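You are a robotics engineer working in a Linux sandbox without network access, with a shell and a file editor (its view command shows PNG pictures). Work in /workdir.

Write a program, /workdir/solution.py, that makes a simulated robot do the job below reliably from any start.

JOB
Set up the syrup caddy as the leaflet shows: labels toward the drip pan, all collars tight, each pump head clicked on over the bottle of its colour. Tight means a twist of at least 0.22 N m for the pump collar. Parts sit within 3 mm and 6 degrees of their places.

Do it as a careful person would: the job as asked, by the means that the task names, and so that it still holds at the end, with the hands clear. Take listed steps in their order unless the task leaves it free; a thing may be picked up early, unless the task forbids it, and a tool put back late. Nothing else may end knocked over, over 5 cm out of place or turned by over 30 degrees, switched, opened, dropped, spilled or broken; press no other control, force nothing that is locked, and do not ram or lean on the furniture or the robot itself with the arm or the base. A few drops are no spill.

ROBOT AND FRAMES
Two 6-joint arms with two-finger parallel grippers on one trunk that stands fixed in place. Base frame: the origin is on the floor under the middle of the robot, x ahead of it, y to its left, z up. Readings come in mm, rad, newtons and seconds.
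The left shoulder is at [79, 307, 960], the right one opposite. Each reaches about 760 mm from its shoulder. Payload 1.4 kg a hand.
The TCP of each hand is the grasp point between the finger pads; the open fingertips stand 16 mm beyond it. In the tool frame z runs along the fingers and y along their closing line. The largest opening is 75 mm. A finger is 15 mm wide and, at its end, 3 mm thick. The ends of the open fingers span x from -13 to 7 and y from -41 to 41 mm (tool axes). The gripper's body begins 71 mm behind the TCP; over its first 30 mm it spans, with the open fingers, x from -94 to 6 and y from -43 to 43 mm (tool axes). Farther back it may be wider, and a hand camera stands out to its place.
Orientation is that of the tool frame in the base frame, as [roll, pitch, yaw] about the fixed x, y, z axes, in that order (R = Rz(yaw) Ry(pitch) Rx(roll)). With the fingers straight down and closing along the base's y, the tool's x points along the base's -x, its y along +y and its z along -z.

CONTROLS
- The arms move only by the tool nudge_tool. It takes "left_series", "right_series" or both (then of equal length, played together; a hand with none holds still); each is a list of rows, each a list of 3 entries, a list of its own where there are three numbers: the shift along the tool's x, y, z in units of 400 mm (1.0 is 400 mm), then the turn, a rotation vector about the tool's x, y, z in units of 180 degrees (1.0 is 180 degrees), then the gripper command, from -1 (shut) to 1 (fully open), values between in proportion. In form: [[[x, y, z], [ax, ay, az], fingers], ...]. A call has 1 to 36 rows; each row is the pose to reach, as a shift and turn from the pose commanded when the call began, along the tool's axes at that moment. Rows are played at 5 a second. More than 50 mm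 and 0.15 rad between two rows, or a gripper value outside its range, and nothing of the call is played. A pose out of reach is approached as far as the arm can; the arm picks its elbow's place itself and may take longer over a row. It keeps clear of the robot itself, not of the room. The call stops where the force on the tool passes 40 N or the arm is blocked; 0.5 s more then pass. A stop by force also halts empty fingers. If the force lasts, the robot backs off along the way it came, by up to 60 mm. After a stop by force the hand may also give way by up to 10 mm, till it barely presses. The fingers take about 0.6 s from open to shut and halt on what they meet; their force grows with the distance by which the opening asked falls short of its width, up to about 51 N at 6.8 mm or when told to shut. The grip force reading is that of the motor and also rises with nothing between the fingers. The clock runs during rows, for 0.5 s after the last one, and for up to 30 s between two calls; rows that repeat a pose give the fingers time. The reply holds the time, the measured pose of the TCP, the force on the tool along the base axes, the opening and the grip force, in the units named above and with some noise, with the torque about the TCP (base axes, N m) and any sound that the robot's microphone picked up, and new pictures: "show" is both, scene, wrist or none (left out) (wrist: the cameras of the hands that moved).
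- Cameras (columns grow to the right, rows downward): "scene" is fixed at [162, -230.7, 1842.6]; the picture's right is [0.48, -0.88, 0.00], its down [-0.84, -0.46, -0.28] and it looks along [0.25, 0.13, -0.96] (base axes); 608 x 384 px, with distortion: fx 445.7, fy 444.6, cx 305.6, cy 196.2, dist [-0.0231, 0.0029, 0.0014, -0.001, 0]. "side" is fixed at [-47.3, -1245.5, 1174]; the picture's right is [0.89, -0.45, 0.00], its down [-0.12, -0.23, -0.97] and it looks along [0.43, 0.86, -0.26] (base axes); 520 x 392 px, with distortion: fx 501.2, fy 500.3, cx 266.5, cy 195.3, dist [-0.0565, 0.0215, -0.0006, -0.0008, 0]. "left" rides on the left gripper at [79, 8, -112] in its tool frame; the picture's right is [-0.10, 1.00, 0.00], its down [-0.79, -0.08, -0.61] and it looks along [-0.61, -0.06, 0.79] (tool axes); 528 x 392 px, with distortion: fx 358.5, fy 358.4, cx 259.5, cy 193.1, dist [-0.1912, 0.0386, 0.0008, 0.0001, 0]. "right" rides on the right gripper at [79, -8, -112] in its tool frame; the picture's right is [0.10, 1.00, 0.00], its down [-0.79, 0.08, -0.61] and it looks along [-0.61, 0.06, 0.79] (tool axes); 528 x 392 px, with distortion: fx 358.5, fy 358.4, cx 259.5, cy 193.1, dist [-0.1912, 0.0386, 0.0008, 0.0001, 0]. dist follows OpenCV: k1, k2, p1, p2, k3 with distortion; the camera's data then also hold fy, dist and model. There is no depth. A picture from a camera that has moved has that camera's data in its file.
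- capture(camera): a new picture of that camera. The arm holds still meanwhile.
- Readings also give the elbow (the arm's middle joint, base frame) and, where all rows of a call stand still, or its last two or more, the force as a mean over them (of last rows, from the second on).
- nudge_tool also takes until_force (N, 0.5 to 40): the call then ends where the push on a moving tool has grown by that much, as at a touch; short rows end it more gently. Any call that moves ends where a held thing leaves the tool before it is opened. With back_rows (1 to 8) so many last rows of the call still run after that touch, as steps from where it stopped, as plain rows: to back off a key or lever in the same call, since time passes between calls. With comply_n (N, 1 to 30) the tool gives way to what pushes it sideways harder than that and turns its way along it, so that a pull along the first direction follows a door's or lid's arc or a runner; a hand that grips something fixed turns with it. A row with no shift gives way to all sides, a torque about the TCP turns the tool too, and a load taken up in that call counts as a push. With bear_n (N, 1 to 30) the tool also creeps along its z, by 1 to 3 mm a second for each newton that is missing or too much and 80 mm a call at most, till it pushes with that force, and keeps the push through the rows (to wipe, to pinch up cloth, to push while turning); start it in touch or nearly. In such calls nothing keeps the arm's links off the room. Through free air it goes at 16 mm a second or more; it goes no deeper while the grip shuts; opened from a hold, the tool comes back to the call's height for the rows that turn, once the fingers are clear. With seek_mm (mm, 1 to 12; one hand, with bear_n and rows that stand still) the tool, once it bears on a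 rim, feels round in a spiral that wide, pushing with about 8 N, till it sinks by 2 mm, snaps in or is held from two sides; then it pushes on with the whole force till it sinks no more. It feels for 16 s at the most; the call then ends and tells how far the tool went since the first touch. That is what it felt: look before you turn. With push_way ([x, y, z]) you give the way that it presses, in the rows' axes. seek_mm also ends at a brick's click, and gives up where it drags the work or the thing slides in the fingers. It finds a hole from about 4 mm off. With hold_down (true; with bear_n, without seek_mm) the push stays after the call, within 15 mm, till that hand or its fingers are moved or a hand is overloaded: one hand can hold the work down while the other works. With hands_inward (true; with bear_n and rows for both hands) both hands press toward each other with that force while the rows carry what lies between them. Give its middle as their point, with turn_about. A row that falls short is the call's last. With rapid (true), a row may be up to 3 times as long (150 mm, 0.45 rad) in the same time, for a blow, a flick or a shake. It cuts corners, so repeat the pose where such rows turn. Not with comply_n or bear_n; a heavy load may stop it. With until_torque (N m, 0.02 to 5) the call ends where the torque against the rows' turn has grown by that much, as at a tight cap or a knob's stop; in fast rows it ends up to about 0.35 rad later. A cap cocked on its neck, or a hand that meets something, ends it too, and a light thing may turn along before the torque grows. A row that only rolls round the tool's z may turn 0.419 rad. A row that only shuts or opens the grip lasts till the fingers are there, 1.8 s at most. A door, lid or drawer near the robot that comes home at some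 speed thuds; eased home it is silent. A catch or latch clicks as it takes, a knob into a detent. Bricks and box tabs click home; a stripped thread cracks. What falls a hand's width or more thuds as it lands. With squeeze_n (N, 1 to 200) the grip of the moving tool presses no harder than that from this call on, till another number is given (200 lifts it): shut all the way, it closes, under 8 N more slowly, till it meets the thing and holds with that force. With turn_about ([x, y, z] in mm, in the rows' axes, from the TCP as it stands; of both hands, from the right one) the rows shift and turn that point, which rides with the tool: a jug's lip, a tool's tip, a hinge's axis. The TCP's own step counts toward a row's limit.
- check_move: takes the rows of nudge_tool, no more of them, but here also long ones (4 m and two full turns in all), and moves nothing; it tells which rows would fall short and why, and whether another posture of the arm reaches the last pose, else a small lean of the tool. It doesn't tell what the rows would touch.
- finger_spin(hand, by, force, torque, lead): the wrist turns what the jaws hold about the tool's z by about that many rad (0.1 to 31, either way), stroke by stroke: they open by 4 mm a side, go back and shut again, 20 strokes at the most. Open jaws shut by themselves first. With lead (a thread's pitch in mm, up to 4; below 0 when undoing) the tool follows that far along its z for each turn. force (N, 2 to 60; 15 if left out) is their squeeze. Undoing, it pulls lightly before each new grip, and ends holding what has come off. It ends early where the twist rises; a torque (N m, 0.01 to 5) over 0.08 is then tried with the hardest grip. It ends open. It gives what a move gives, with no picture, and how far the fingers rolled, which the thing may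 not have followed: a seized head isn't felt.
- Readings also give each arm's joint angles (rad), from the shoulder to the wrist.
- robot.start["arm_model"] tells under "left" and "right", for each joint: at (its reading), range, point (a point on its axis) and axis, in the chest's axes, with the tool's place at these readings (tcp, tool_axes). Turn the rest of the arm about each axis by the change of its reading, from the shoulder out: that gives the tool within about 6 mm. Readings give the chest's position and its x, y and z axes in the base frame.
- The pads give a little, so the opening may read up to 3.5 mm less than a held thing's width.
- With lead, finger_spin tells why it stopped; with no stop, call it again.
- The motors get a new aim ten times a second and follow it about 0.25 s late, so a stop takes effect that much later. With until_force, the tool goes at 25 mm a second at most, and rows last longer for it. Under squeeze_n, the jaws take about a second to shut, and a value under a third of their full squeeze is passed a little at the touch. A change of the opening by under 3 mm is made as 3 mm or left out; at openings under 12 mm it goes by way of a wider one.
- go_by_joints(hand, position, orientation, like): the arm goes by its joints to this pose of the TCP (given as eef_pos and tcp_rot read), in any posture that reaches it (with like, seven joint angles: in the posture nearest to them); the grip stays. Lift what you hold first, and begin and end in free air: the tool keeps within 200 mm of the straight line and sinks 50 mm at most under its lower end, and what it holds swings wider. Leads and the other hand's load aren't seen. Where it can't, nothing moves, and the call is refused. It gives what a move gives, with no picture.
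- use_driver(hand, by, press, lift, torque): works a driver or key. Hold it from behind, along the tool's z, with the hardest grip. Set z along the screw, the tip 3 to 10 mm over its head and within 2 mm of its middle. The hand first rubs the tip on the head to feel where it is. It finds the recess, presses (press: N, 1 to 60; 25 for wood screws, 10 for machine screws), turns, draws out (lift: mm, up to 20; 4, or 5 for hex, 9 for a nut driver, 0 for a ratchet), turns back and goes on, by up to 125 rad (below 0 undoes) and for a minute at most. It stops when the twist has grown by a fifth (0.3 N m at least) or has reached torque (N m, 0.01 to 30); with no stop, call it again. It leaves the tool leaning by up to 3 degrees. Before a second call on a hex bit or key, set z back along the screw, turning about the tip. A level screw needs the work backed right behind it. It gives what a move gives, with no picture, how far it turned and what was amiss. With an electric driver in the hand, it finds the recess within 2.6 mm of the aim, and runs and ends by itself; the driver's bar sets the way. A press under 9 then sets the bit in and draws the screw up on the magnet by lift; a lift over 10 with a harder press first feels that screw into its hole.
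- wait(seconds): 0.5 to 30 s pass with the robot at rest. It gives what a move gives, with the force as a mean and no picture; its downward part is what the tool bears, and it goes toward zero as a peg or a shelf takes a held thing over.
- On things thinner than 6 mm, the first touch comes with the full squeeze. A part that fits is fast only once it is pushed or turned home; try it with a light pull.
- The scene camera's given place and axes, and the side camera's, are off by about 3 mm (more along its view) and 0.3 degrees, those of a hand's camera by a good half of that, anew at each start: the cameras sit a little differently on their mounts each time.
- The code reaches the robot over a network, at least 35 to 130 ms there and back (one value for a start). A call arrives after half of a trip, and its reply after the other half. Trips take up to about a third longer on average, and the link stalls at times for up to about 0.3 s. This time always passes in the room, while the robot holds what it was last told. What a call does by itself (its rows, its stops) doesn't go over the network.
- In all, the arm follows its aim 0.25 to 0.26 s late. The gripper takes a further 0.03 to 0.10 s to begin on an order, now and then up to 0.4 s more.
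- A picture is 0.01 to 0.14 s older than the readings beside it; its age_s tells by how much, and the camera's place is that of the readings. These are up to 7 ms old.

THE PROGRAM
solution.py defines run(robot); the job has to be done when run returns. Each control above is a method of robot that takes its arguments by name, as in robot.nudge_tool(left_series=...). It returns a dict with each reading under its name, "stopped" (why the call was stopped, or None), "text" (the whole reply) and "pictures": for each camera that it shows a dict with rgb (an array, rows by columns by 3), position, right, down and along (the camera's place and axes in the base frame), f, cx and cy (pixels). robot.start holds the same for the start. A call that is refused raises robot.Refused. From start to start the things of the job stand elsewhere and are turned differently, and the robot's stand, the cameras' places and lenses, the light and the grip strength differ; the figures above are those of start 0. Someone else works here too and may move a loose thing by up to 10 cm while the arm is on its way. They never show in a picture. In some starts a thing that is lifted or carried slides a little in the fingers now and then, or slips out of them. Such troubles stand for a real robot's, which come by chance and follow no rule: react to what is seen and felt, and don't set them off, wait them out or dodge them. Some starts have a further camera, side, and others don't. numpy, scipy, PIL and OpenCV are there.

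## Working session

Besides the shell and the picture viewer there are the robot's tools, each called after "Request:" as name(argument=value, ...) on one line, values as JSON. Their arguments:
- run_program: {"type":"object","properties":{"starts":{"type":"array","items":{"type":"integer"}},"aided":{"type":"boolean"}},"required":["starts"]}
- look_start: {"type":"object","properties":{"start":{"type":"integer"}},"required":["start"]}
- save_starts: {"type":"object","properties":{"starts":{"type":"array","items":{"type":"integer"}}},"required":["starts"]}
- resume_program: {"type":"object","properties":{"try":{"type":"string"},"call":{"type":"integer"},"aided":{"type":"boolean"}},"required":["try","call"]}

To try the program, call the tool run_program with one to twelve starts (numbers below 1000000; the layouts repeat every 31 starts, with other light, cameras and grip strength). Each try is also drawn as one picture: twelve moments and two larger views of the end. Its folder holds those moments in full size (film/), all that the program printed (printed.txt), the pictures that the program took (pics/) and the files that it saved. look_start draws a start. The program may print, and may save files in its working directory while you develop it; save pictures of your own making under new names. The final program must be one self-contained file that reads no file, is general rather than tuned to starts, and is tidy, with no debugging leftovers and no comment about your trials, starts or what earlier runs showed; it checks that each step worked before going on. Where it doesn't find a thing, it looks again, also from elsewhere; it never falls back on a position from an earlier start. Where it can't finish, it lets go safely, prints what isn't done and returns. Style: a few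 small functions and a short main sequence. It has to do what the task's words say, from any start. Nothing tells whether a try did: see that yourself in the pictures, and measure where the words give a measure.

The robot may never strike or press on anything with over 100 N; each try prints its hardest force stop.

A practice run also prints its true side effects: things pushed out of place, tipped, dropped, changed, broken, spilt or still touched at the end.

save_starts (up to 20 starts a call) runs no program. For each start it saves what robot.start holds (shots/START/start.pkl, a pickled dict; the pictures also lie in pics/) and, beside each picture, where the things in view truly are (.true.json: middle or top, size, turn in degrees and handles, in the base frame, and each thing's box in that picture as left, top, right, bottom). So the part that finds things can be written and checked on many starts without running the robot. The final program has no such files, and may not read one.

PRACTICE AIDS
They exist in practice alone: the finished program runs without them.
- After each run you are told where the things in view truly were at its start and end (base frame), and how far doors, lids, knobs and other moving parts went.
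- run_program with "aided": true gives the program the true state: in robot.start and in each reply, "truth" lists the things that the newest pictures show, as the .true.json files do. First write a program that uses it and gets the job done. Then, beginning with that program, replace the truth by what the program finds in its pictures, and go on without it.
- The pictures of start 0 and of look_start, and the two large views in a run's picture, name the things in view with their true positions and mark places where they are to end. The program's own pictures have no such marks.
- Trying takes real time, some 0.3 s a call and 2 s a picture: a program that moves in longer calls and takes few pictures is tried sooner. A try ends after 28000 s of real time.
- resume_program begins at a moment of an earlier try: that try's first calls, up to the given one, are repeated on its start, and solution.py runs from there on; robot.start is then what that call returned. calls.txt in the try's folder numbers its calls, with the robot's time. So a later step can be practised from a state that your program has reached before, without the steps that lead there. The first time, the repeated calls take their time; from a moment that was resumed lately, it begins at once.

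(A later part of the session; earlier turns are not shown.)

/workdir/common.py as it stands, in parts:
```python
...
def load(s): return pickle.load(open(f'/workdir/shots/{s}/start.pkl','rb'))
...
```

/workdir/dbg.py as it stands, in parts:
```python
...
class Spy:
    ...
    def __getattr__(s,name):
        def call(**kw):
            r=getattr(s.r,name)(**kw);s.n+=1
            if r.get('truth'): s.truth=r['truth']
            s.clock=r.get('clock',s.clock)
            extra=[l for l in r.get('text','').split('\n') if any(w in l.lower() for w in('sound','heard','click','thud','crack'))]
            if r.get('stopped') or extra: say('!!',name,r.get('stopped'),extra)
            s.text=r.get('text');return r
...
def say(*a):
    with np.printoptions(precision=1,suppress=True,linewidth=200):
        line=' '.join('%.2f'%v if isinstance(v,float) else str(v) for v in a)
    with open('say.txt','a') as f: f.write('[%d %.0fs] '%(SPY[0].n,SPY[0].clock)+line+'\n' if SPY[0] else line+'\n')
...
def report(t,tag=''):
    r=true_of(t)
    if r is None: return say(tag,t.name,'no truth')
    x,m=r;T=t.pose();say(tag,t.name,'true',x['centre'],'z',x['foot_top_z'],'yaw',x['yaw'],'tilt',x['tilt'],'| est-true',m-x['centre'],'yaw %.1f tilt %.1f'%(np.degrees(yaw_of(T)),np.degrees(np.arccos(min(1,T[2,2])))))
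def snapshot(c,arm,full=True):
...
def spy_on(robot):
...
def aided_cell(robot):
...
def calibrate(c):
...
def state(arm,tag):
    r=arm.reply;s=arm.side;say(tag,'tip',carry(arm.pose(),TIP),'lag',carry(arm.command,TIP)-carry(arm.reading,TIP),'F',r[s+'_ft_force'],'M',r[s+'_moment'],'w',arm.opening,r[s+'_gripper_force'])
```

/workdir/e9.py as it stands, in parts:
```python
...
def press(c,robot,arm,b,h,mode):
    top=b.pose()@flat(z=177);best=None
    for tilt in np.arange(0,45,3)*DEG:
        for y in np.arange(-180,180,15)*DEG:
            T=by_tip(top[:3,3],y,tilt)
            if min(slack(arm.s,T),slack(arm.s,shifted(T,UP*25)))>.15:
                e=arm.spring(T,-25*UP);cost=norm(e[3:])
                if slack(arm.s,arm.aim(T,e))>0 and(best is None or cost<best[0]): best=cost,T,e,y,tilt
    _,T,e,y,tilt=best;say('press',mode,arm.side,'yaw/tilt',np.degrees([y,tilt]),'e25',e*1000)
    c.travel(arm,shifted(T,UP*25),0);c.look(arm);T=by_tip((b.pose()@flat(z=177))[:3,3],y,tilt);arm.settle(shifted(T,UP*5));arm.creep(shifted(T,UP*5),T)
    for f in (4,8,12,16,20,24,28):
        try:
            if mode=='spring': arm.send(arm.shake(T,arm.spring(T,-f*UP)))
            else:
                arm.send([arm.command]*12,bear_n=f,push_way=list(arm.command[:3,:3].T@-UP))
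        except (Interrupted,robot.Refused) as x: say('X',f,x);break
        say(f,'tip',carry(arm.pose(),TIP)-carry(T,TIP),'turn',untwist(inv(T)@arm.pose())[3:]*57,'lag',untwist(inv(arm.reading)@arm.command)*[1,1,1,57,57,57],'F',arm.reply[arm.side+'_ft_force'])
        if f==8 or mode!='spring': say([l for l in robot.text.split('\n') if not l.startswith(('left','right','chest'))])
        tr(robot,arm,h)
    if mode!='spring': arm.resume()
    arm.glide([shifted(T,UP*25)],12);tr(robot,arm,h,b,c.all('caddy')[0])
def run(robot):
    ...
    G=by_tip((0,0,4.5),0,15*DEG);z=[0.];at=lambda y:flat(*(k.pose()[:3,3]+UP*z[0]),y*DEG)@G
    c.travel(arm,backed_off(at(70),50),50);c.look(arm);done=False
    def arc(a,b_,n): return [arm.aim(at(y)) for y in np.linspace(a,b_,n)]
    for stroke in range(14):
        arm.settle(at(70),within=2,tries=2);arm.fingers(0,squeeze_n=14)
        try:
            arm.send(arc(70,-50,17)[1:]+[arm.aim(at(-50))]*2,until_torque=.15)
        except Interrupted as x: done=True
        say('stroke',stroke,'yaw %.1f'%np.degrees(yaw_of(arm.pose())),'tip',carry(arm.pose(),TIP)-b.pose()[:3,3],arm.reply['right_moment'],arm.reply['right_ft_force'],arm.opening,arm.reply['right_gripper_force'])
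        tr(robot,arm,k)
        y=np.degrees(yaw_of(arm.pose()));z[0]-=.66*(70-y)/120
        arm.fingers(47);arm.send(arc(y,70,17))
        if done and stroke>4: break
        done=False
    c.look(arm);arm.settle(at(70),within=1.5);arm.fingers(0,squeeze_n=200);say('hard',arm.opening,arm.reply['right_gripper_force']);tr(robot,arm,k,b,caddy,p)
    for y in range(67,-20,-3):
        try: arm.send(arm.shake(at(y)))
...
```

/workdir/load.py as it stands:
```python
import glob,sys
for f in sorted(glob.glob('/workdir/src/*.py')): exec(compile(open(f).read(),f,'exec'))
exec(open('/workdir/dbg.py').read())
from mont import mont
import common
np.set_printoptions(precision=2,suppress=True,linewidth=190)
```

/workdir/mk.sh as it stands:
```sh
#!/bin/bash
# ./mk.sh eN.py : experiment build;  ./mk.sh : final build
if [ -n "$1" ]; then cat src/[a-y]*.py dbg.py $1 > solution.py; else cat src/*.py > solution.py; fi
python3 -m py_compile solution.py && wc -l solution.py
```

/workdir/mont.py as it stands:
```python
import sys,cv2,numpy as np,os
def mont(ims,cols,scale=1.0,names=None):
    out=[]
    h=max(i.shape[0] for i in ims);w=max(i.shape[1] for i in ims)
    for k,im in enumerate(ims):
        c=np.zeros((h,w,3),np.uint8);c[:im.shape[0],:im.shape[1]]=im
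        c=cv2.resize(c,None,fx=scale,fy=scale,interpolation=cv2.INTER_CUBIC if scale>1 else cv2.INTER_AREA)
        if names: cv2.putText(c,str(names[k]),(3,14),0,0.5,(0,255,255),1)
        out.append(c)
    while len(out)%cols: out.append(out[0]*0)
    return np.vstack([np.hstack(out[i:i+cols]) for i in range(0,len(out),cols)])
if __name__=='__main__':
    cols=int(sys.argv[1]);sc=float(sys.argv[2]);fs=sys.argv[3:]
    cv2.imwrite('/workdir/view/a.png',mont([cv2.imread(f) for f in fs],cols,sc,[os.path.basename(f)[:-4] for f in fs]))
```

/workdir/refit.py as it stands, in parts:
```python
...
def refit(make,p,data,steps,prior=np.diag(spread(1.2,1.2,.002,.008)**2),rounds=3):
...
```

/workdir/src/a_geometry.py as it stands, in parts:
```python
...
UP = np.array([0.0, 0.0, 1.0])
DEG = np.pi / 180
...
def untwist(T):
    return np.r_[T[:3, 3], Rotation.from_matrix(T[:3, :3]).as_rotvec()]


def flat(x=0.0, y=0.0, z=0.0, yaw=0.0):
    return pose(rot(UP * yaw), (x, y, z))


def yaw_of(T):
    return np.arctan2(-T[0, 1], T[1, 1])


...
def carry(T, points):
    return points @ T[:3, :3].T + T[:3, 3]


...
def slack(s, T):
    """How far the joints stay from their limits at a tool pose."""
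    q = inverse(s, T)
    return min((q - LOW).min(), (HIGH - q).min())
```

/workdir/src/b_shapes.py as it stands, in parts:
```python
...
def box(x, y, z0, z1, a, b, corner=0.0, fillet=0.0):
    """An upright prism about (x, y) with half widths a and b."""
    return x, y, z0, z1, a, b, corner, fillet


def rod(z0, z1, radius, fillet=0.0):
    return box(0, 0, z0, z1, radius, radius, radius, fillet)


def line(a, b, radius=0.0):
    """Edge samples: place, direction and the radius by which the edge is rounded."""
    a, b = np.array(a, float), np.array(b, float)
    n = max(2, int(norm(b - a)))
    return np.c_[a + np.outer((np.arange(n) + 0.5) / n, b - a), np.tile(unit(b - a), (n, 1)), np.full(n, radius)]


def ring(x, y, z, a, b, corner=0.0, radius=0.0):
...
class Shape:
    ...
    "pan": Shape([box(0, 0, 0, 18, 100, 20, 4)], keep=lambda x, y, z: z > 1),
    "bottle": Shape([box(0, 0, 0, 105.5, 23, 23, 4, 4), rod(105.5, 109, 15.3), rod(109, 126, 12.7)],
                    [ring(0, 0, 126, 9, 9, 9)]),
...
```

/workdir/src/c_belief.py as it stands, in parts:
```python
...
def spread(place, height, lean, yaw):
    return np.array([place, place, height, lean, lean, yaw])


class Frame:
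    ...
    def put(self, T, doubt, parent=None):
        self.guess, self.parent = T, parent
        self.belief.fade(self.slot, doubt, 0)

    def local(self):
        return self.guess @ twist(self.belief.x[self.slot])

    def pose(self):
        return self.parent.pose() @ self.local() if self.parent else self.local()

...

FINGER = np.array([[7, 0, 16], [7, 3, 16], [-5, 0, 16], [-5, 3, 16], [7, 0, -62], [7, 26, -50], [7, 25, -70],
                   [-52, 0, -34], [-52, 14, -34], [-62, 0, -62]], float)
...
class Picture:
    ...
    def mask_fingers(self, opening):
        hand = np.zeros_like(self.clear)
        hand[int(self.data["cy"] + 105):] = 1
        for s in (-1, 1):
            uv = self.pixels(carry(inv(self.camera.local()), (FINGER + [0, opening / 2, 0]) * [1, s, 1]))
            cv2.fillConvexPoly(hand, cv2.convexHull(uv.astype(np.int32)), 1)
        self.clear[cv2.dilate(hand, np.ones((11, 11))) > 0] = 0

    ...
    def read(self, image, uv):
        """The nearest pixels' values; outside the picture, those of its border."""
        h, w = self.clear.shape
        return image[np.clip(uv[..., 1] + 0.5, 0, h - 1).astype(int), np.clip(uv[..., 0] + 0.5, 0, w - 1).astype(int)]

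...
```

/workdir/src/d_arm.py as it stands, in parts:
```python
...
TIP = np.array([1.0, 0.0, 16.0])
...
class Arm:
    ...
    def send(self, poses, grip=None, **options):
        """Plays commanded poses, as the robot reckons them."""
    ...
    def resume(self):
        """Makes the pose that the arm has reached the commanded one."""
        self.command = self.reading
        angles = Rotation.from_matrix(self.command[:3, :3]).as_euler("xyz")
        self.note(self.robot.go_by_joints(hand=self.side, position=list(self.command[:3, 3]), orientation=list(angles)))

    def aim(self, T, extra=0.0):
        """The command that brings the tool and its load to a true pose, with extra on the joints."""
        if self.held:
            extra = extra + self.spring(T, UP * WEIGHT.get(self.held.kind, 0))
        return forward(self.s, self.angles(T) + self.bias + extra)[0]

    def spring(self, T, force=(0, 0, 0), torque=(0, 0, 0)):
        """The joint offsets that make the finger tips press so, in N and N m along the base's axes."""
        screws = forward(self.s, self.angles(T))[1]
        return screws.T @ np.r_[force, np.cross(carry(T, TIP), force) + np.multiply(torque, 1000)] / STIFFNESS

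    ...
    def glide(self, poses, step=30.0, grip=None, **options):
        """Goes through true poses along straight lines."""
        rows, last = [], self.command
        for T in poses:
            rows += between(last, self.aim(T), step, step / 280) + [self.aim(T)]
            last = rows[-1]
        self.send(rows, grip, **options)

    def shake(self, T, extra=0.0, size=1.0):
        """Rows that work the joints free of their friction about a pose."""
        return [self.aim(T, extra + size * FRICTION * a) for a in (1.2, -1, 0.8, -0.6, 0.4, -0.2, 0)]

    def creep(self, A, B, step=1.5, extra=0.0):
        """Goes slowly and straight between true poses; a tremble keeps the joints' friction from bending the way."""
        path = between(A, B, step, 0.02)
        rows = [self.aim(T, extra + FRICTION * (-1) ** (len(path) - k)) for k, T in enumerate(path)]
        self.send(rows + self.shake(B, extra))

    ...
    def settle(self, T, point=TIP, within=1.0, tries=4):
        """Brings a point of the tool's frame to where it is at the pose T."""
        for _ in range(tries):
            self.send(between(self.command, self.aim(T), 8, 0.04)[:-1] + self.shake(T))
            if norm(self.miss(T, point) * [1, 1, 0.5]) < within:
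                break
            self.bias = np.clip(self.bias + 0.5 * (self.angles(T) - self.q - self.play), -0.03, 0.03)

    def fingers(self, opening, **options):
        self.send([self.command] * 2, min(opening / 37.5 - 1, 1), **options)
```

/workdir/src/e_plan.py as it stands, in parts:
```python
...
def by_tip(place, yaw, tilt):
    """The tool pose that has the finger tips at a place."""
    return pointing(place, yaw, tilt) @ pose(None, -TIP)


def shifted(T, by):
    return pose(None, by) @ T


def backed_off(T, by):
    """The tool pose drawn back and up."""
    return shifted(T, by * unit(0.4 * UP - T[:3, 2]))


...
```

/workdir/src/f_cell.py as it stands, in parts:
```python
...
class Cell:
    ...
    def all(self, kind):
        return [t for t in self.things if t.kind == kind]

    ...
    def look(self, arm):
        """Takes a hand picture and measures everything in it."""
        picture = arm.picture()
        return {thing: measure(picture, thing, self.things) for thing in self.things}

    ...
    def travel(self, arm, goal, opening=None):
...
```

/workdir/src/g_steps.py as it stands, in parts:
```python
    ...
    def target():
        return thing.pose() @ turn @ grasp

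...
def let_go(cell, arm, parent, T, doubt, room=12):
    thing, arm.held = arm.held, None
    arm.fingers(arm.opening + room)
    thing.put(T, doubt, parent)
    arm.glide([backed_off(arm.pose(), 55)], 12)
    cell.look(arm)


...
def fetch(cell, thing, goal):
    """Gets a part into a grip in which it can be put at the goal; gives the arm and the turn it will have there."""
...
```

View /workdir/view/a.png

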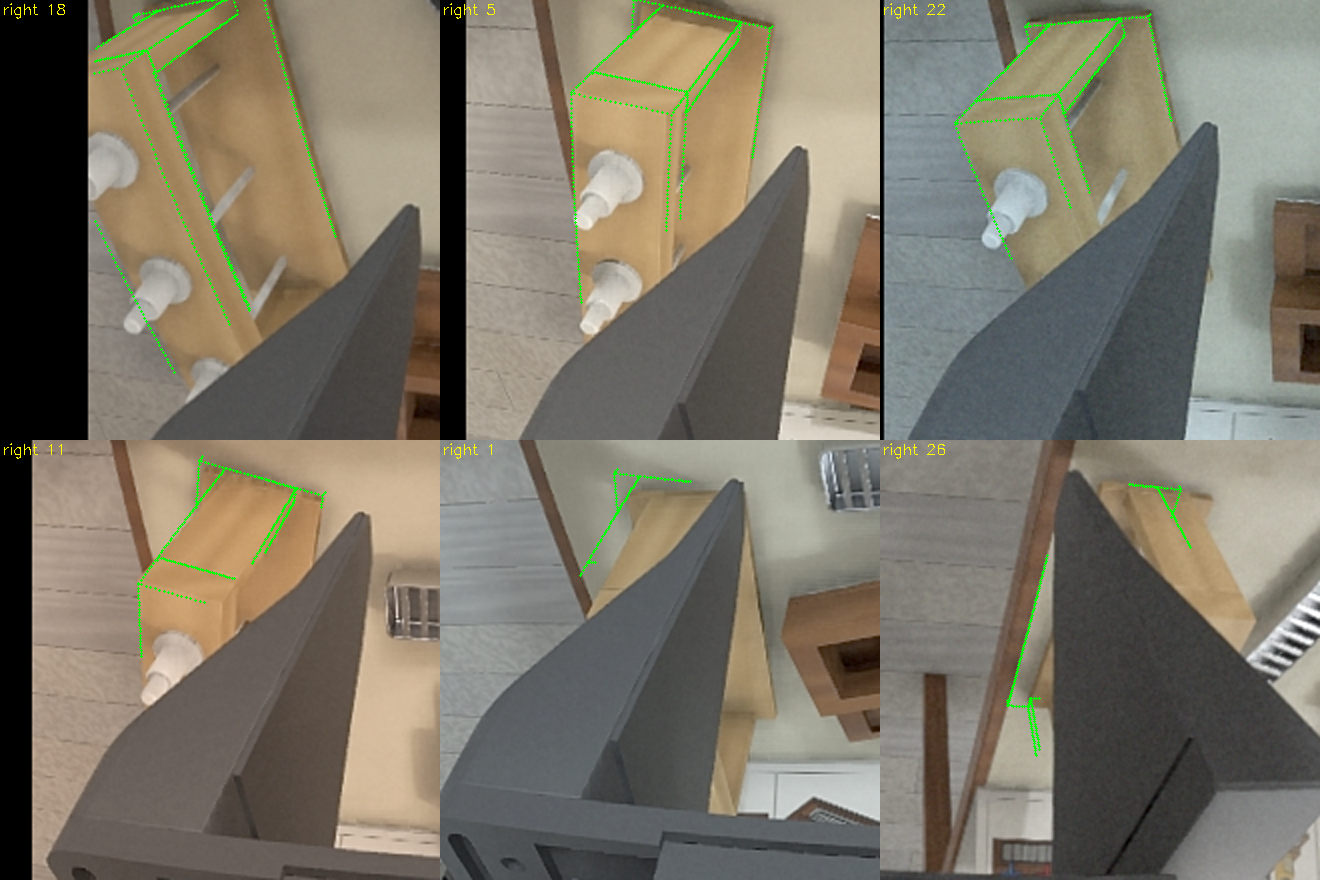

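```bash
cd /workdir && python3 - <<'E'
import re
s=open('src/b_shapes.py').read()
a=s.index('    "bottle": Shape(')
s=s[:a]+'''    "bottle": Shape([box(0, 0, 0, 106.3, 22.8, 22.8, 3.6, 3.6), rod(106.3, 109.8, 15), rod(118, 126, 13)],
                    [ring(0, 0, 126, 8.5, 8.5, 8.5), line((0, 0, 110), (0, 0, 118), 12)], [rod(109, 119, 12)]),
    "rack": Shape([box(0, 0, 92, 112, 95, 20), box(0, 0, 0, 8, 95, 35)] + [box(x, 0, 8, 92, 5, 20) for x in (-90, 90)],
                  keep=lambda x, y, z: (z > 2) & ((abs(x) < 94.9) | (abs(z - 92) > 0.1))),
    "pump": Shape([rod(0, 70, 2.6), rod(72, 100, 7.5), rod(100, 102.5, 12.1), rod(102.5, 122.3, 7), rod(122.3, 134, 4)],
                  keep=lambda x, y, z: (z < 67) | (z > 71)),
    "collar": Shape([rod(0, 15.5, 17.75)], [ring(0, 0, 15.5, 7.2, 7.2, 7.2)]),
    "head": Shape([rod(0, 15, 11.4), rod(17, 25, 13.4, 1.7)],
                  [line((0, -15, 20), (0, -35, 19.5), 3.5), line((0, -37.3, 18), (0, -40.3, 12.5), 3.5)],
                  [rod(14, 18, 11.4), box(0, -25, 16.7, 22.9, 3.1, 14, 3.1, 3.1), box(0, -39, 12, 20, 2, 2, 2)],
                  lambda x, y, z: (y < -14) | (z < 14) | (z > 18.8)),
}


'''
open('src/b_shapes.py','w').write(s)
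s=open('src/c_belief.py').read()
s=s.replace("[[7, 0, 16], [7, 3, 16], [-5, 0, 16], [-5, 3, 16],","[[6.5, 0, 15], [6.5, 3, 15], [-4, 0, 15], [-4, 3, 15],").replace("np.ones((11, 11))","np.ones((9, 9))")
open('src/c_belief.py','w').write(s)
s=open('dbg.py').read()
s=s.replace("""if any(w in l.lower() for w in('sound','heard','click','thud','crack'))]""","""if l and name!='check_move' and not l.startswith(('clock','left_','right_','chest','left joints','right joints','left:','right:','scene:','side:'))][:3]""")
open('dbg.py','w').write(s)
E
cat > e10.py <<'E'
def tr(robot,arm,*things):
    robot.capture(camera=arm.side)
    for t in things: report(t)
def rel(seat,thing): return untwist(inv(seat)@thing.pose())*[1,1,1,57,57,57]
def probe(robot,c):
    rng=np.random.default_rng(1);out=[]
    for arm in c.arms:
        while len(out)<(60 if arm.s>0 else 260):
            T=by_tip((rng.uniform(200,520),arm.s*rng.uniform(-330,330),rng.choice([750,750,810,900])),rng.uniform(-2,2)-arm.s*.8,rng.uniform(0,50)*DEG)
            if slack(arm.s,T)<.1: continue
            d=untwist(inv(arm.command)@T)
            try: r=robot.check_move(**{arm.side+'_series':[[list(d[:3]/400),list(d[3:]/np.pi),1.]]})['text']
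            except robot.Refused as x: r='refused '+str(x)
            out.append((arm.s,T,r))
    pickle.dump(out,open('probe.pkl','wb'))
def press(c,robot,arm,b,h,mode):
    top=b.pose()@flat(z=177);best=None
    for tilt in np.arange(0,45,3)*DEG:
        for y in np.arange(-180,180,15)*DEG:
            T=by_tip(top[:3,3],y,tilt)
            if min(slack(arm.s,T),slack(arm.s,shifted(T,UP*25)))>.15:
                e=arm.spring(T,-25*UP);cost=norm(e[3:])
                if slack(arm.s,arm.aim(T,e))>0 and(best is None or cost<best[0]): best=cost,T,e,y,tilt
    _,T,e,y,tilt=best;say('press',mode,arm.side,'yaw/tilt',np.degrees([y,tilt]),'e25',e*1000)
    c.travel(arm,shifted(T,UP*25),0);c.look(arm);T=by_tip((b.pose()@flat(z=177))[:3,3],y,tilt);arm.settle(shifted(T,UP*7));arm.creep(shifted(T,UP*7),T)
    for f in (4,8,11,14,17,20,24,28):
        try:
            if mode=='spring': arm.send(arm.shake(T,arm.spring(T,-f*UP)))
            else:
                arm.send([arm.command]*12,bear_n=f,push_way=list(arm.command[:3,:3].T@-UP))
        except (Interrupted,robot.Refused) as x: say('X',f,x);break
        say(f,'tip',carry(arm.pose(),TIP)-carry(T,TIP),'turn',untwist(inv(T)@arm.pose())[3:]*57,'lag',untwist(inv(arm.reading)@arm.command)*[1,1,1,57,57,57],'F',arm.reply[arm.side+'_ft_force'])
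        tr(robot,arm,h)
        if (carry(arm.pose(),TIP)-carry(T,TIP))[2]<-14: break
    if mode!='spring': arm.resume()
    arm.glide([shifted(T,UP*25)],12);tr(robot,arm,h,b,c.all('caddy')[0])
def tighten(c,robot,arm,k):
    G=by_tip((0,0,4.5),0,15*DEG);z=[0.];at=lambda y:flat(*(k.pose()[:3,3]+UP*z[0]),y*DEG)@G
    c.travel(arm,backed_off(at(70),50),50);c.look(arm)
    def arc(a,b_,n): return [arm.aim(at(y)) for y in np.linspace(a,b_,n)]
    for stroke in range(12):
        arm.settle(at(70),within=2,tries=1);arm.fingers(0,squeeze_n=14);done=False
        try: arm.send(arc(70,-50,17)[1:]+[arm.aim(at(-50))]*2,until_torque=.15)
        except Interrupted as x: done=True
        y=np.degrees(yaw_of(arm.pose()));z[0]-=.66*(70-y)/120;arm.fingers(47);arm.send(arc(y,70,17))
        if done: break
    arm.settle(at(70),within=1.5);arm.fingers(0,squeeze_n=200)
    for y in range(65,-20,-5):
        arm.send(arm.shake(at(y)));M=arm.reply['right_moment'];say('ramp',y,M)
        if M[2]>.45: break
    arm.settle(arm.pose(),within=9);arm.fingers(48);k.put(shifted(k.pose(),UP*z[0]),spread(1,1.5,.01,.01));arm.glide([backed_off(arm.pose(),55)],12);c.look(arm);report(k)
def peck(c,arm,b,off):
    h=arm.held;seat=lambda:b.pose()@flat(z=160);target=lambda z:seat()@flat(*off,z)@inv(h.local())
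    arm.settle(target(10),h.local()[:3,3],.7,3);c.look(arm);say('hover',off,rel(seat(),h))
    arm.creep(target(10),target(0),1.2);a=rel(seat(),h);arm.send(arm.shake(target(-2),arm.spring(target(0),-2.5*UP)));d=rel(seat(),h);c.look(arm);say('down',a[:3],d[:3],rel(seat(),h),'F',arm.reply[arm.side+'_ft_force'])
    return rel(seat(),h)[2]<-4
def run(robot):
    robot=spy_on(robot);c=aided_cell(robot);caddy=c.all('caddy')[0];probe(robot,c);calibrate(c);arms=c.arms
    tighten(c,robot,arms[1],max(c.all('collar'),key=lambda t:t.pose()[2,3]))
    for i,a,mode in ((1,1,'spring'),(0,0,'bear')):
      try:
        b=c.all('bottle')[i];h=[t for t in c.all('head') if t.colour==b.colour][0];P=flat(z=160)
        c.arms=arms[:1] if i==0 else arms
        arm,turn=fetch(c,h,lambda:b.pose()@P);c.arms=arms
        c.travel(arm,b.pose()@flat(z=182)@inv(h.local()));c.look(arm)
        for off in ([(0,0),(3,0),(-3,0),(0,3),(0,-3),(1.5,0),(-1.5,0),(0,1.5),(0,-1.5)] if i==1 else [])+[None]:
            if off is None:
                for off in ((0,0),(1.5,0),(-1.5,0),(0,1.5),(0,-1.5)):
                    if peck(c,arm,b,off): break
                    arm.creep(arm.pose(),shifted(arm.pose(),UP*12),3)
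            else:
                peck(c,arm,b,off);arm.creep(arm.pose(),shifted(arm.pose(),UP*16),3)
        arm.settle(arm.pose(),within=9)
        let_go(c,arm,b,inv(b.pose())@h.pose(),spread(.7,2,.01,.03));report(h)
        press(c,robot,arms[a],b,h,mode)
      except (Interrupted,Failed,TypeError) as x: say('XX',repr(x))
E
./mk.sh e10.py
```

```text
1059 solution.py
```

Request:
resume_program(try="012_start28", call=395, aided=true)

```text
start 28: the program ran to its end; ended at 1389 s after 580 calls; force stops 0; side effects: none; picture: runs/015_start28/film.png
truly, at the start (base frame, mm): syrup caddy middle [452.0, -165.0, 761.0], turned -101.0 degrees; yellow syrup bottle middle [260.0, 124.0, 803.0], turned 38.0 degrees; syrup pump middle [330.0, -351.0, 819.0], turned -94.0 degrees; red syrup bottle middle [485.0, 303.0, 803.0], turned 131.0 degrees; syrup pump middle [390.0, -356.0, 819.0], turned -94.0 degrees; blue syrup bottle middle [493.0, 60.0, 803.0], turned -4.0 degrees; syrup pump middle [449.0, -360.0, 819.0], turned -94.0 degrees; steel drip pan middle [294.0, -121.0, 749.0], turned 92.0 degrees; pump collar middle [221.0, 222.0, 748.0], turned 0.0 degrees; yellow pump head middle [388.0, 135.0, 752.0], turned -104.0 degrees; pump collar middle [377.0, 37.0, 748.0], turned 34.0 degrees; red pump head middle [216.0, -49.0, 752.0], turned 165.0 degrees; pump collar middle [498.0, 129.0, 748.0], turned 16.0 degrees; blue pump head middle [294.0, 277.0, 752.0], turned -84.0 degrees; white welcome box right lid wing middle [294.0, 462.0, 741.0], turned to 0.0 degrees (shut 90.0, open 0.0); pump rack middle [390.0, -356.0, 796.0], turned -4.0 degrees
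truly, at the end (base frame, mm): syrup caddy middle [452.0, -165.0, 761.0], turned -101.0 degrees; yellow syrup bottle middle [494.0, -93.0, 815.0], turned -101.0 degrees; syrup pump middle [493.0, -93.0, 845.0], turned -68.0 degrees; red syrup bottle middle [480.0, -169.0, 815.0], turned -101.0 degrees; syrup pump middle [480.0, -169.0, 845.0], turned -62.0 degrees; blue syrup bottle middle [465.0, -246.0, 815.0], turned -101.0 degrees; syrup pump middle [465.0, -246.0, 845.0], turned -89.0 degrees; steel drip pan middle [417.0, -156.0, 765.0], turned 79.0 degrees; pump collar middle [221.0, 222.0, 748.0], turned 0.0 degrees; yellow pump head middle [508.0, 11.0, 749.0], turned 45.0 degrees; pump collar middle [480.0, -169.0, 876.0], turned 17.0 degrees; red pump head middle [363.0, -143.0, 753.0], turned 137.0 degrees; pump collar middle [498.0, 129.0, 748.0], turned 16.0 degrees; blue pump head middle [294.0, 277.0, 752.0], turned -84.0 degrees; syrup caddy leaflet middle [654.0, -225.0, 873.0], turned -90.0 degrees; filter leaflet middle [656.0, 115.0, 873.0], turned 90.0 degrees
truly, parts that move: white welcome box right lid wing turns from 90 (shut) to 0 (open) degrees: 0 at the start, 0 to 0 on the way, 0 at the end; white welcome box right back ear turns from 90 (shut) to 0 (open) degrees: 0 at the start, 0 to 0 on the way, 0 at the end; white welcome box lid flap turns from 90 (shut) to 0 (open) degrees: 0 at the start, 0 to 0 on the way, 0 at the end
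```

```bash
cd /workdir; cat runs/015_start28/say.txt | cut -c1-230 | sed 's/ | est-true/ e/; s/ true//; s/\.0\b//g; s/\.00//g' | head -150
```

```text
[2 707s] !! capture None ['taken']
[3 707s] !! capture None ['taken']
[4 707s] !! capture None ['taken']
[9 713s] !! capture None ['taken']
[271 748s] !! capture None ['taken']
[273 751s] !! capture None ['taken']
[275 754s] !! capture None ['taken']
[275 754s] left [ 14.9  -4.8  -1.9 -42.5  20.7 -60. ]
[278 761s] !! capture None ['taken']
[280 763s] !! capture None ['taken']
[282 767s] !! capture None ['taken']
[282 767s] right [ 2.9  0.5 -3.9  0.3 20.5 37.6]
[285 771s] !! capture None ['taken']
[333 905s] !! nudge_tool stopped in row 3 (right hand): the torque grew by the amount asked; the commanded pose is now the measured one ['stopped in row 3 (right hand): the torque grew by the amount asked; the commanded pose is no
[339 917s] ramp 65 [-0.06, -0.05, 0.13]
[340 919s] ramp 60 [-0.09, -0.12, 0.23]
[341 921s] ramp 55 [-0.08, -0.04, 0.26]
[342 923s] ramp 50 [-0.08, -0.09, 0.43]
[343 925s] ramp 45 [-0.21, -0.04, 0.38]
[344 927s] ramp 40 [-0.12, -0.08, 0.54]
[348 932s] !! capture None ['taken']
[348 932s]  collar [480, -170, 876] z [868, 884] yaw -23 tilt 0 e [ 1.1  0.1 -0.9] yaw 5.2 tilt 0.1
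[348 932s] move red head left True tilt 50 yaws [-136.  -41.] [ 481. -171.  911.]
[352 947s] !! capture None ['taken']
[357 956s] !! capture None ['taken']
[361 963s] !! capture None ['taken']
[361 963s]   look q=0.66 w=25.8 red head [216, -48, 752] z [740, 765] yaw 161 tilt 0 e [-0.1  2.   1.6] yaw 162.7 tilt 1.3
[363 964s] !! capture None ['taken']
[363 964s]   look q=0.66 w=25.8 red head [214, -45, 768] z [755, 781] yaw 162 tilt 1 e [-0.2  1.7  0.9] yaw 162.4 tilt 1.8
[365 970s] !! capture None ['taken']
[365 970s]   look q=0.73 w=25.8 red head [464, -164, 933] z [919, 946] yaw -102 tilt 2 e [0.8 0.5 0.7] yaw -101.9 tilt 1.6
[369 977s] !! capture None ['taken']
[369 977s]   look q=0.77 w=25.8 red head [461, -171, 928] z [915, 941] yaw -102 tilt 1 e [1.9 0.7 0.7] yaw -101.2 tilt 0.3
[369 977s] hover (0, 0) [ 3.3 -3.3  4.7 -0.3 -0.1 -0.5]
[372 984s] !! capture None ['taken']
[372 984s]   look q=0.76 w=25.8 red head [464, -167, 921] z [907, 934] yaw -101 tilt 2 e [1.3 0.2 0. ] yaw -100.8 tilt 1.2
[372 984s] down [ 3.4 -0.1  7.1] [ 0.  -2.5 -3.1] [-0.8 -1.7 -3.  -0.4  0.8 -0.1] F [-3.2, 3.2, 2]
[377 994s] !! capture None ['taken']
[377 994s]   look q=0.82 w=25.8 red head [467, -174, 937] z [924, 950] yaw -100 tilt 1 e [1.1 0.6 0.6] yaw -100.6 tilt 0.7
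[377 994s] hover (3, 0) [ 5.3  2.6 13.9  0.6 -0.4  0.1]
[380 1000s] !! capture None ['taken']
[380 1000s]   look q=0.74 w=25.8 red head [461, -169, 924] z [912, 937] yaw -101 tilt 1 e [1.1 0.8 1. ] yaw -101 tilt 0.9
[380 1000s] down [ 5.7  1.1 13.3] [ 1.1 -4.3  1.2] [ 1.3 -4.7  0.9 -0.7  0.4 -0.4] F [-0.1, 0.8, 0.5]
[385 1010s] !! capture None ['taken']
[385 1010s]   look q=0.82 w=25.8 red head [467, -167, 939] z [926, 952] yaw -100 tilt 1 e [1.  1.2 0.8] yaw -100.7 tilt 0.8
[385 1010s] hover (-3, 0) [-2.2  1.  16.1  0.7 -0.4 -0. ]
[388 1016s] !! capture None ['taken']
[388 1016s]   look q=0.75 w=25.8 red head [466, -166, 924] z [912, 937] yaw -100 tilt 0 e [0.3 1.4 0.7] yaw -100.7 tilt 0.2
[388 1016s] down [-2.9  0.4  3.2] [-4.2 -0.6 -0.2] [-2.9 -0.9  0.8  0.1 -0.3  0. ] F [1.3, -1.4, 3.5]
[393 1026s] !! capture None ['taken']
[393 1026s]   look q=0.83 w=25.8 red head [471, -169, 938] z [925, 951] yaw -100 tilt 1 e [0.4 1.3 0.9] yaw -100.5 tilt 0.5
[393 1026s] hover (0, 3) [-0.9  4.7 15.   0.3 -0.3  0.2]
[396 1033s] !! capture None ['taken']
[396 1033s]   look q=0.73 w=25.8 red head [468, -170, 924] z [911, 937] yaw -100 tilt 1 e [0.9 1.1 0. ] yaw -101.1 tilt 0.7
[396 1033s] down [0.3 4.7 2.8] [-1.2  3.3 -1.3] [ 0.7  2.4  0.1 -0.1  0.4 -0.4] F [-2.4, 2.4, 1.5]
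[401 1043s] !! capture None ['taken']
[401 1043s]   look q=0.82 w=25.8 red head [461, -168, 935] z [922, 947] yaw -100 tilt 1 e [ 0.8  0.6 -0.2] yaw -100.8 tilt 0.4
[401 1043s] hover (0, -3) [ 0.5 -4.9 10.8 -0.1  0.1 -0.1]
[404 1049s] !! capture None ['taken']
[404 1049s]   look q=0.77 w=25.8 red head [463, -168, 924] z [912, 937] yaw -100 tilt 1 e [0.5 0.6 0.6] yaw -100.7 tilt 0.4
[404 1049s] down [ 0.5 -3.8  0.9] [ 0.4 -3.5 -0. ] [ 0.2 -3.1  0.7  0.2 -0.1 -0. ] F [1.2, -1.4, 4.5]
[409 1059s] !! capture None ['taken']
[409 1059s]   look q=0.83 w=25.8 red head [465, -170, 939] z [926, 951] yaw -100 tilt 1 e [ 0.4 -0.  -0.1] yaw -100.9 tilt 0.3
[409 1059s] hover (1.5, 0) [ 2.5 -0.7 15.   0.2 -0.3 -0.2]
[412 1065s] !! capture None ['taken']
[412 1065s]   look q=0.72 w=25.8 red head [466, -169, 922] z [909, 934] yaw -100 tilt 1 e [ 0.1  1.2 -0.2] yaw -100.6 tilt 0.7
[412 1065s] down [ 0.7 -1.6 -0.3] [ 0.6 -1.2 -2.5] [ 0.1 -0.5 -2.2 -0.1  0.4  0.1] F [0.3, -0.4, 3.4]
[417 1075s] !! capture None ['taken']
[417 1075s]   look q=0.81 w=25.8 red head [465, -168, 932] z [919, 944] yaw -100 tilt 1 e [1.1 0.4 0.1] yaw -100.8 tilt 0.5
[417 1075s] hover (-1.5, 0) [-0.1 -0.5  8.2  0.   0.1 -0.1]
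[420 1082s] !! capture None ['taken']
[420 1082s]   look q=0.75 w=25.8 red head [465, -163, 925] z [912, 938] yaw -100 tilt 1 e [ 0.8  0.9 -0.1] yaw -100.6 tilt 0.8
[420 1082s] down [-1.9  0.7  4.2] [-4.9 -2.7 -0.1] [-5.5 -2.   0.8 -0.5  0.4  0.1] F [-2.6, 2.3, 0.1]
[425 1092s] !! capture None ['taken']
[425 1092s]   look q=0.79 w=25.8 red head [468, -169, 934] z [921, 946] yaw -100 tilt 1 e [0.8 1.5 0.1] yaw -100.7 tilt 0.2
[425 1092s] hover (0, 1.5) [-0.7  2.1 10.2 -0.1 -0.1  0. ]
[428 1098s] !! capture None ['taken']
[428 1098s]   look q=0.63 w=25.8 red head [471, -170, 925] z [911, 938] yaw -101 tilt 2 e [ 0.7  0.5 -1. ] yaw -100.6 tilt 0.9
[428 1098s] down [0.4 4.6 1. ] [ 0.   5.5 -1. ] [ 0.8  5.5  0.3  0.8 -0.3  0.1] F [1.7, -2.4, 5]
[433 1108s] !! capture None ['taken']
[433 1108s]   look q=0.64 w=25.8 red head [462, -166, 923] z [908, 937] yaw -101 tilt 4 e [ 1.3  0.6 -0.8] yaw -100.8 tilt 1.3
[433 1108s] hover (0, -1.5) [-1.8 -3.9 -2.  -0.9  0.8 -0.1]
[436 1115s] !! capture None ['taken']
[436 1115s]   look q=0.58 w=25.8 red head [462, -167, 925] z [911, 939] yaw -101 tilt 3 e [ 1.   0.2 -0.2] yaw -100.7 tilt 0.6
[436 1115s] down [ 0.2 -2.2  0.9] [-1.3 -3.7 -0. ] [-0.3 -3.8  0.8 -0.2  0.3  0. ] F [-1.6, 2.1, 1.1]
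[441 1125s] !! capture None ['taken']
[441 1125s]   look q=0.69 w=25.8 red head [465, -166, 938] z [924, 952] yaw -101 tilt 2 e [ 1.5 -0.1 -0.3] yaw -100.8 tilt 0.4
[441 1125s] hover (0, 0) [-1.7 -0.4 13.8  0.1 -0.1 -0.1]
[444 1131s] !! capture None ['taken']
[444 1131s]   look q=0.7 w=25.8 red head [470, -172, 925] z [911, 938] yaw -100 tilt 1 e [ 1.3  0.5 -0.7] yaw -100.6 tilt 1.2
[444 1131s] down [1.9 3.4 0.9] [2.5 5.4 0.3] [ 2.9  5.5  0.6  1.  -0.5  0.1] F [2.1, -2.5, 3.7]
[449 1140s] !! capture None ['taken']
[449 1140s]   look q=0.7 w=25.8 red head [465, -171, 934] z [920, 948] yaw -101 tilt 3 e [ 1.7  0.7 -0.2] yaw -100.8 tilt 0.2
[449 1140s] hover (1.5, 0) [ 2.5  0.5  9.9 -0.  -0.1 -0.1]
[452 1147s] !! capture None ['taken']
[452 1147s]   look q=0.59 w=25.8 red head [467, -170, 925] z [911, 938] yaw -100 tilt 2 e [ 1.3 -0.1 -0.8] yaw -100.5 tilt 0.6
[452 1147s] down [2.4 2.  0.1] [1.8 2.2 0.3] [ 2.   2.2  0.3  0.4 -0.2  0.2] F [0.1, -0.6, 1.6]
[457 1157s] !! capture None ['taken']
[457 1157s]   look q=0.67 w=25.8 red head [464, -167, 932] z [918, 947] yaw -101 tilt 3 e [ 1.3  0.4 -0. ] yaw -100.9 tilt 0.7
[457 1157s] hover (-1.5, 0) [-1.  -1.6  8.  -0.3  0.3 -0.2]
[460 1163s] !! capture None ['taken']
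[460 1163s]   look q=0.55 w=25.8 red head [465, -165, 921] z [907, 935] yaw -101 tilt 3 e [ 0.6 -0.1 -0.4] yaw -100.8 tilt 0.4
[460 1163s] down [0.5 0.5 5.5] [-1.7 -2.6 -4.2] [-2.4 -1.5 -3.4 -0.1  0.1 -0.1] F [1.4, -1.2, 1.5]
[465 1172s] !! capture None ['taken']
[465 1172s]   look q=0.61 w=25.8 red head [471, -175, 943] z [930, 956] yaw -101 tilt 1 e [ 1.4 -0.3 -0.2] yaw -100.9 tilt 2.1
[465 1172s] hover (0, 1.5) [ 6.6  7.5 19.3  1.6 -1.5 -0.2]
[468 1179s] !! capture None ['taken']
[468 1179s]   look q=0.58 w=25.8 red head [469, -168, 924] z [910, 938] yaw -100 tilt 2 e [ 1.   0.3 -0.6] yaw -100.5 tilt 0.5
[468 1179s] down [3.4 6.1 9.8] [ 0.3  2.6 -0.2] [-0.7  3.4 -0.5  0.4 -0.1  0.2] F [1.7, -1.8, 3.4]
[473 1188s] !! capture None ['taken']
[473 1188s]   look q=0.64 w=25.8 red head [466, -169, 941] z [928, 955] yaw -100 tilt 2 e [ 1.5  0.3 -0.4] yaw -100.7 tilt 1
[473 1188s] hover (0, -1.5) [ 0.7  1.2 16.9  0.9 -0.5 -0. ]
[476 1195s] !! capture None ['taken']
[476 1195s]   look q=0.54 w=25.8 red head [461, -165, 925] z [911, 939] yaw -101 tilt 3 e [ 1.5 -0.2 -0.3] yaw -100.9 tilt 0.7
[476 1195s] down [-1.6 -1.9  1.3] [-3.1 -3.7  0.6] [-1.9 -4.6  0.7 -0.3  0.4 -0.2] F [0.6, -0.9, 1.7]
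[479 1202s] !! nudge_tool None ['heard: thud']
[481 1203s] !! capture None ['taken']
[481 1203s]  red head [363, -143, 753] z [740, 765] yaw 137 tilt 180 e [ 98.2 -21.3 184.2] yaw -100.8 tilt 0.6
[481 1203s] press spring right yaw/tilt [60. 12.] e25 [  0.  131.4  81.3  21.7  -4.6  -0.5]
[485 1213s] !! capture None ['taken']
[491 1227s] 4 tip [ -6.5  -1.8 -11.4] turn [-1.4  1.5  0.4] lag [-1.2 -0.9 -1.2  0.  -0.1 -0.1] F [3.6, 0.9, 0.6]
[492 1227s] !! capture None ['taken']
[492 1227s]  red head [363, -143, 753] z [740, 765] yaw 137 tilt 180 e [ 98.1 -21.4 184.3] yaw -100.8 tilt 0.6
[493 1229s] 8 tip [ -9.5  -2.6 -21.4] turn [-2.5  2.7  0.6] lag [ 0.4  0.3  0.3 -0.3  0.2 -0.1] F [1.8, 0.7, 1.2]
[494 1229s] !! capture None ['taken']
[494 1229s]  red head [363, -143, 753] z [740, 765] yaw 137 tilt 180 e [ 98.1 -21.4 184.3] yaw -100.8 tilt 0.6
[496 1231s] !! capture None ['taken']
[496 1231s]  red head [363, -143, 753] z [740, 765] yaw 137 tilt 180 e [ 98.1 -21.4 184.3] yaw -100.8 tilt 0.6
[496 1231s]  red bottle [479, -169, 815] z [752, 878] yaw -101 tilt 0 e [ 2.2 -0.9 -0.4] yaw -100.7 tilt 0.4
[496 1231s]  caddy [452, -165, 761] z [740, 782] yaw -101 tilt 0 e [ 0.2 -0.6 -0.1] yaw -100.8 tilt 0
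[496 1231s] move yellow head left True tilt 40 yaws [-44. -41.] [496. -93. 911.]
[500 1242s] !! capture None ['taken']
[505 1251s] !! capture None ['taken']
[507 1253s] !! capture None ['taken']
[511 1260s] !! capture None ['taken']
[511 1260s]   look q=0.66 w=25.8 yellow head [388, 135, 753] z [740, 765] yaw -104 tilt 0 e [ 1.2  1.5 -0.3] yaw -104.7 tilt 0.4
[513 1262s] !! capture None ['taken']
[513 1262s]   look q=0.72 w=25.8 yellow head [384, 136, 769] z [756, 782] yaw -104 tilt 1 e [1.4 1.6 0.2] yaw -104.7 tilt 0.6
[515 1267s] !! capture None ['taken']
[515 1267s]   look q=0.64 w=25.8 yellow head [478, -89, 928] z [914, 942] yaw -102 tilt 3 e [0.7 1.2 0.6] yaw -101.9 tilt 1.9
[519 1274s] !! capture None ['taken']
[519 1274s]   look q=0.63 w=25.8 yellow head [481, -91, 931] z [918, 944] yaw -101 tilt 1 e [1.7 0.8 1. ] yaw -101.4 tilt 0.3
[519 1274s] hover (0, 0) [-0.3  0.5  8.2  0.1  0.1 -0.1]
[522 1280s] !! capture None ['taken']
[522 1280s]   look q=0.62 w=25.8 yellow head [478, -90, 922] z [909, 935] yaw -101 tilt 1 e [1.7 1.1 0.7] yaw -101.3 tilt 0.6
[522 1280s] down [-1.2 -1.7  1.3] [-1.8 -2.3 -1.5] [-0.9 -2.7 -1.3 -0.2  0.3  0.1] F [-4.2, 3.9, -1.3]
[527 1290s] !! capture None ['taken']
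[527 1290s]   look q=0.68 w=25.8 yellow head [480, -92, 933] z [920, 946] yaw -101 tilt 1 e [1.3 0.6 0.8] yaw -101.4 tilt 0.3
[527 1290s] hover (1.5, 0) [ 1.3 -0.7 10.  -0.  -0.  -0.1]
[530 1296s] !! capture None ['taken']
```

```bash
cd /workdir; sed -i "s/'left:','right:','scene:','side:'/'taken','stopped'/" dbg.py
ls -l --time-style=+%T runs/015_start28/o/*.pkl | awk '{print $6,substr($7,length($7)-7,4)}' | awk 'NR%6==1' | tr '\n' ';'; echo; python3 - <<'E'
from load import *
P=pickle.load(open('runs/015_start28/probe.pkl','rb'))
import collections,re
print(collections.Counter(re.sub(r'[-\d.]+','#',r)[:260] for s,T,r in P).most_common(8))
E
```

```text
22:57:23 0271;22:57:49 0285;23:04:12 0365;23:06:35 0388;23:09:11 0412;23:11:51 0436;23:14:14 0460;23:16:26 0485;23:17:32 0515;23:19:39 0538;23:21:41 0562;
[('every row is in reach', 200), ("right hand would fall short: row # (row #: the arm would meet the robot's body; short by # mm and # rad; no clear posture reaches the last pose from here; it does with the tool turned by [#, #, #] rad about the base axes)", 17), ('right hand would fall short: row # (row #: joint # at its end (# is at the shoulder); short by # mm and # rad; another posture of the arm reaches the last pose)', 12), ("right hand would fall short: row # (row #: the arm would meet the robot's body; short by # mm and # rad; another posture of the arm reaches the last pose)", 9), ("right hand would fall short: row # (row #: the arm would meet the robot's body; short by # mm and # rad; no clear posture reaches the last pose from here)", 7), ("left hand would fall short: row # (row #: the arm would meet the robot's body; short by # mm and # rad; no clear posture reaches the last pose from here; it does with the tool turned by [#, #, #] rad about the base axes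)", 5), ('left hand would fall short: row # (row #: joint # at its end (# is at the shoulder); short by # mm and # rad; another posture of the arm reaches the last pose)', 3), ("left hand would fall short: row # (row #: the arm would meet the robot's body; short by # mm and # rad; another posture of the arm reaches the last pose)", 3)]
```

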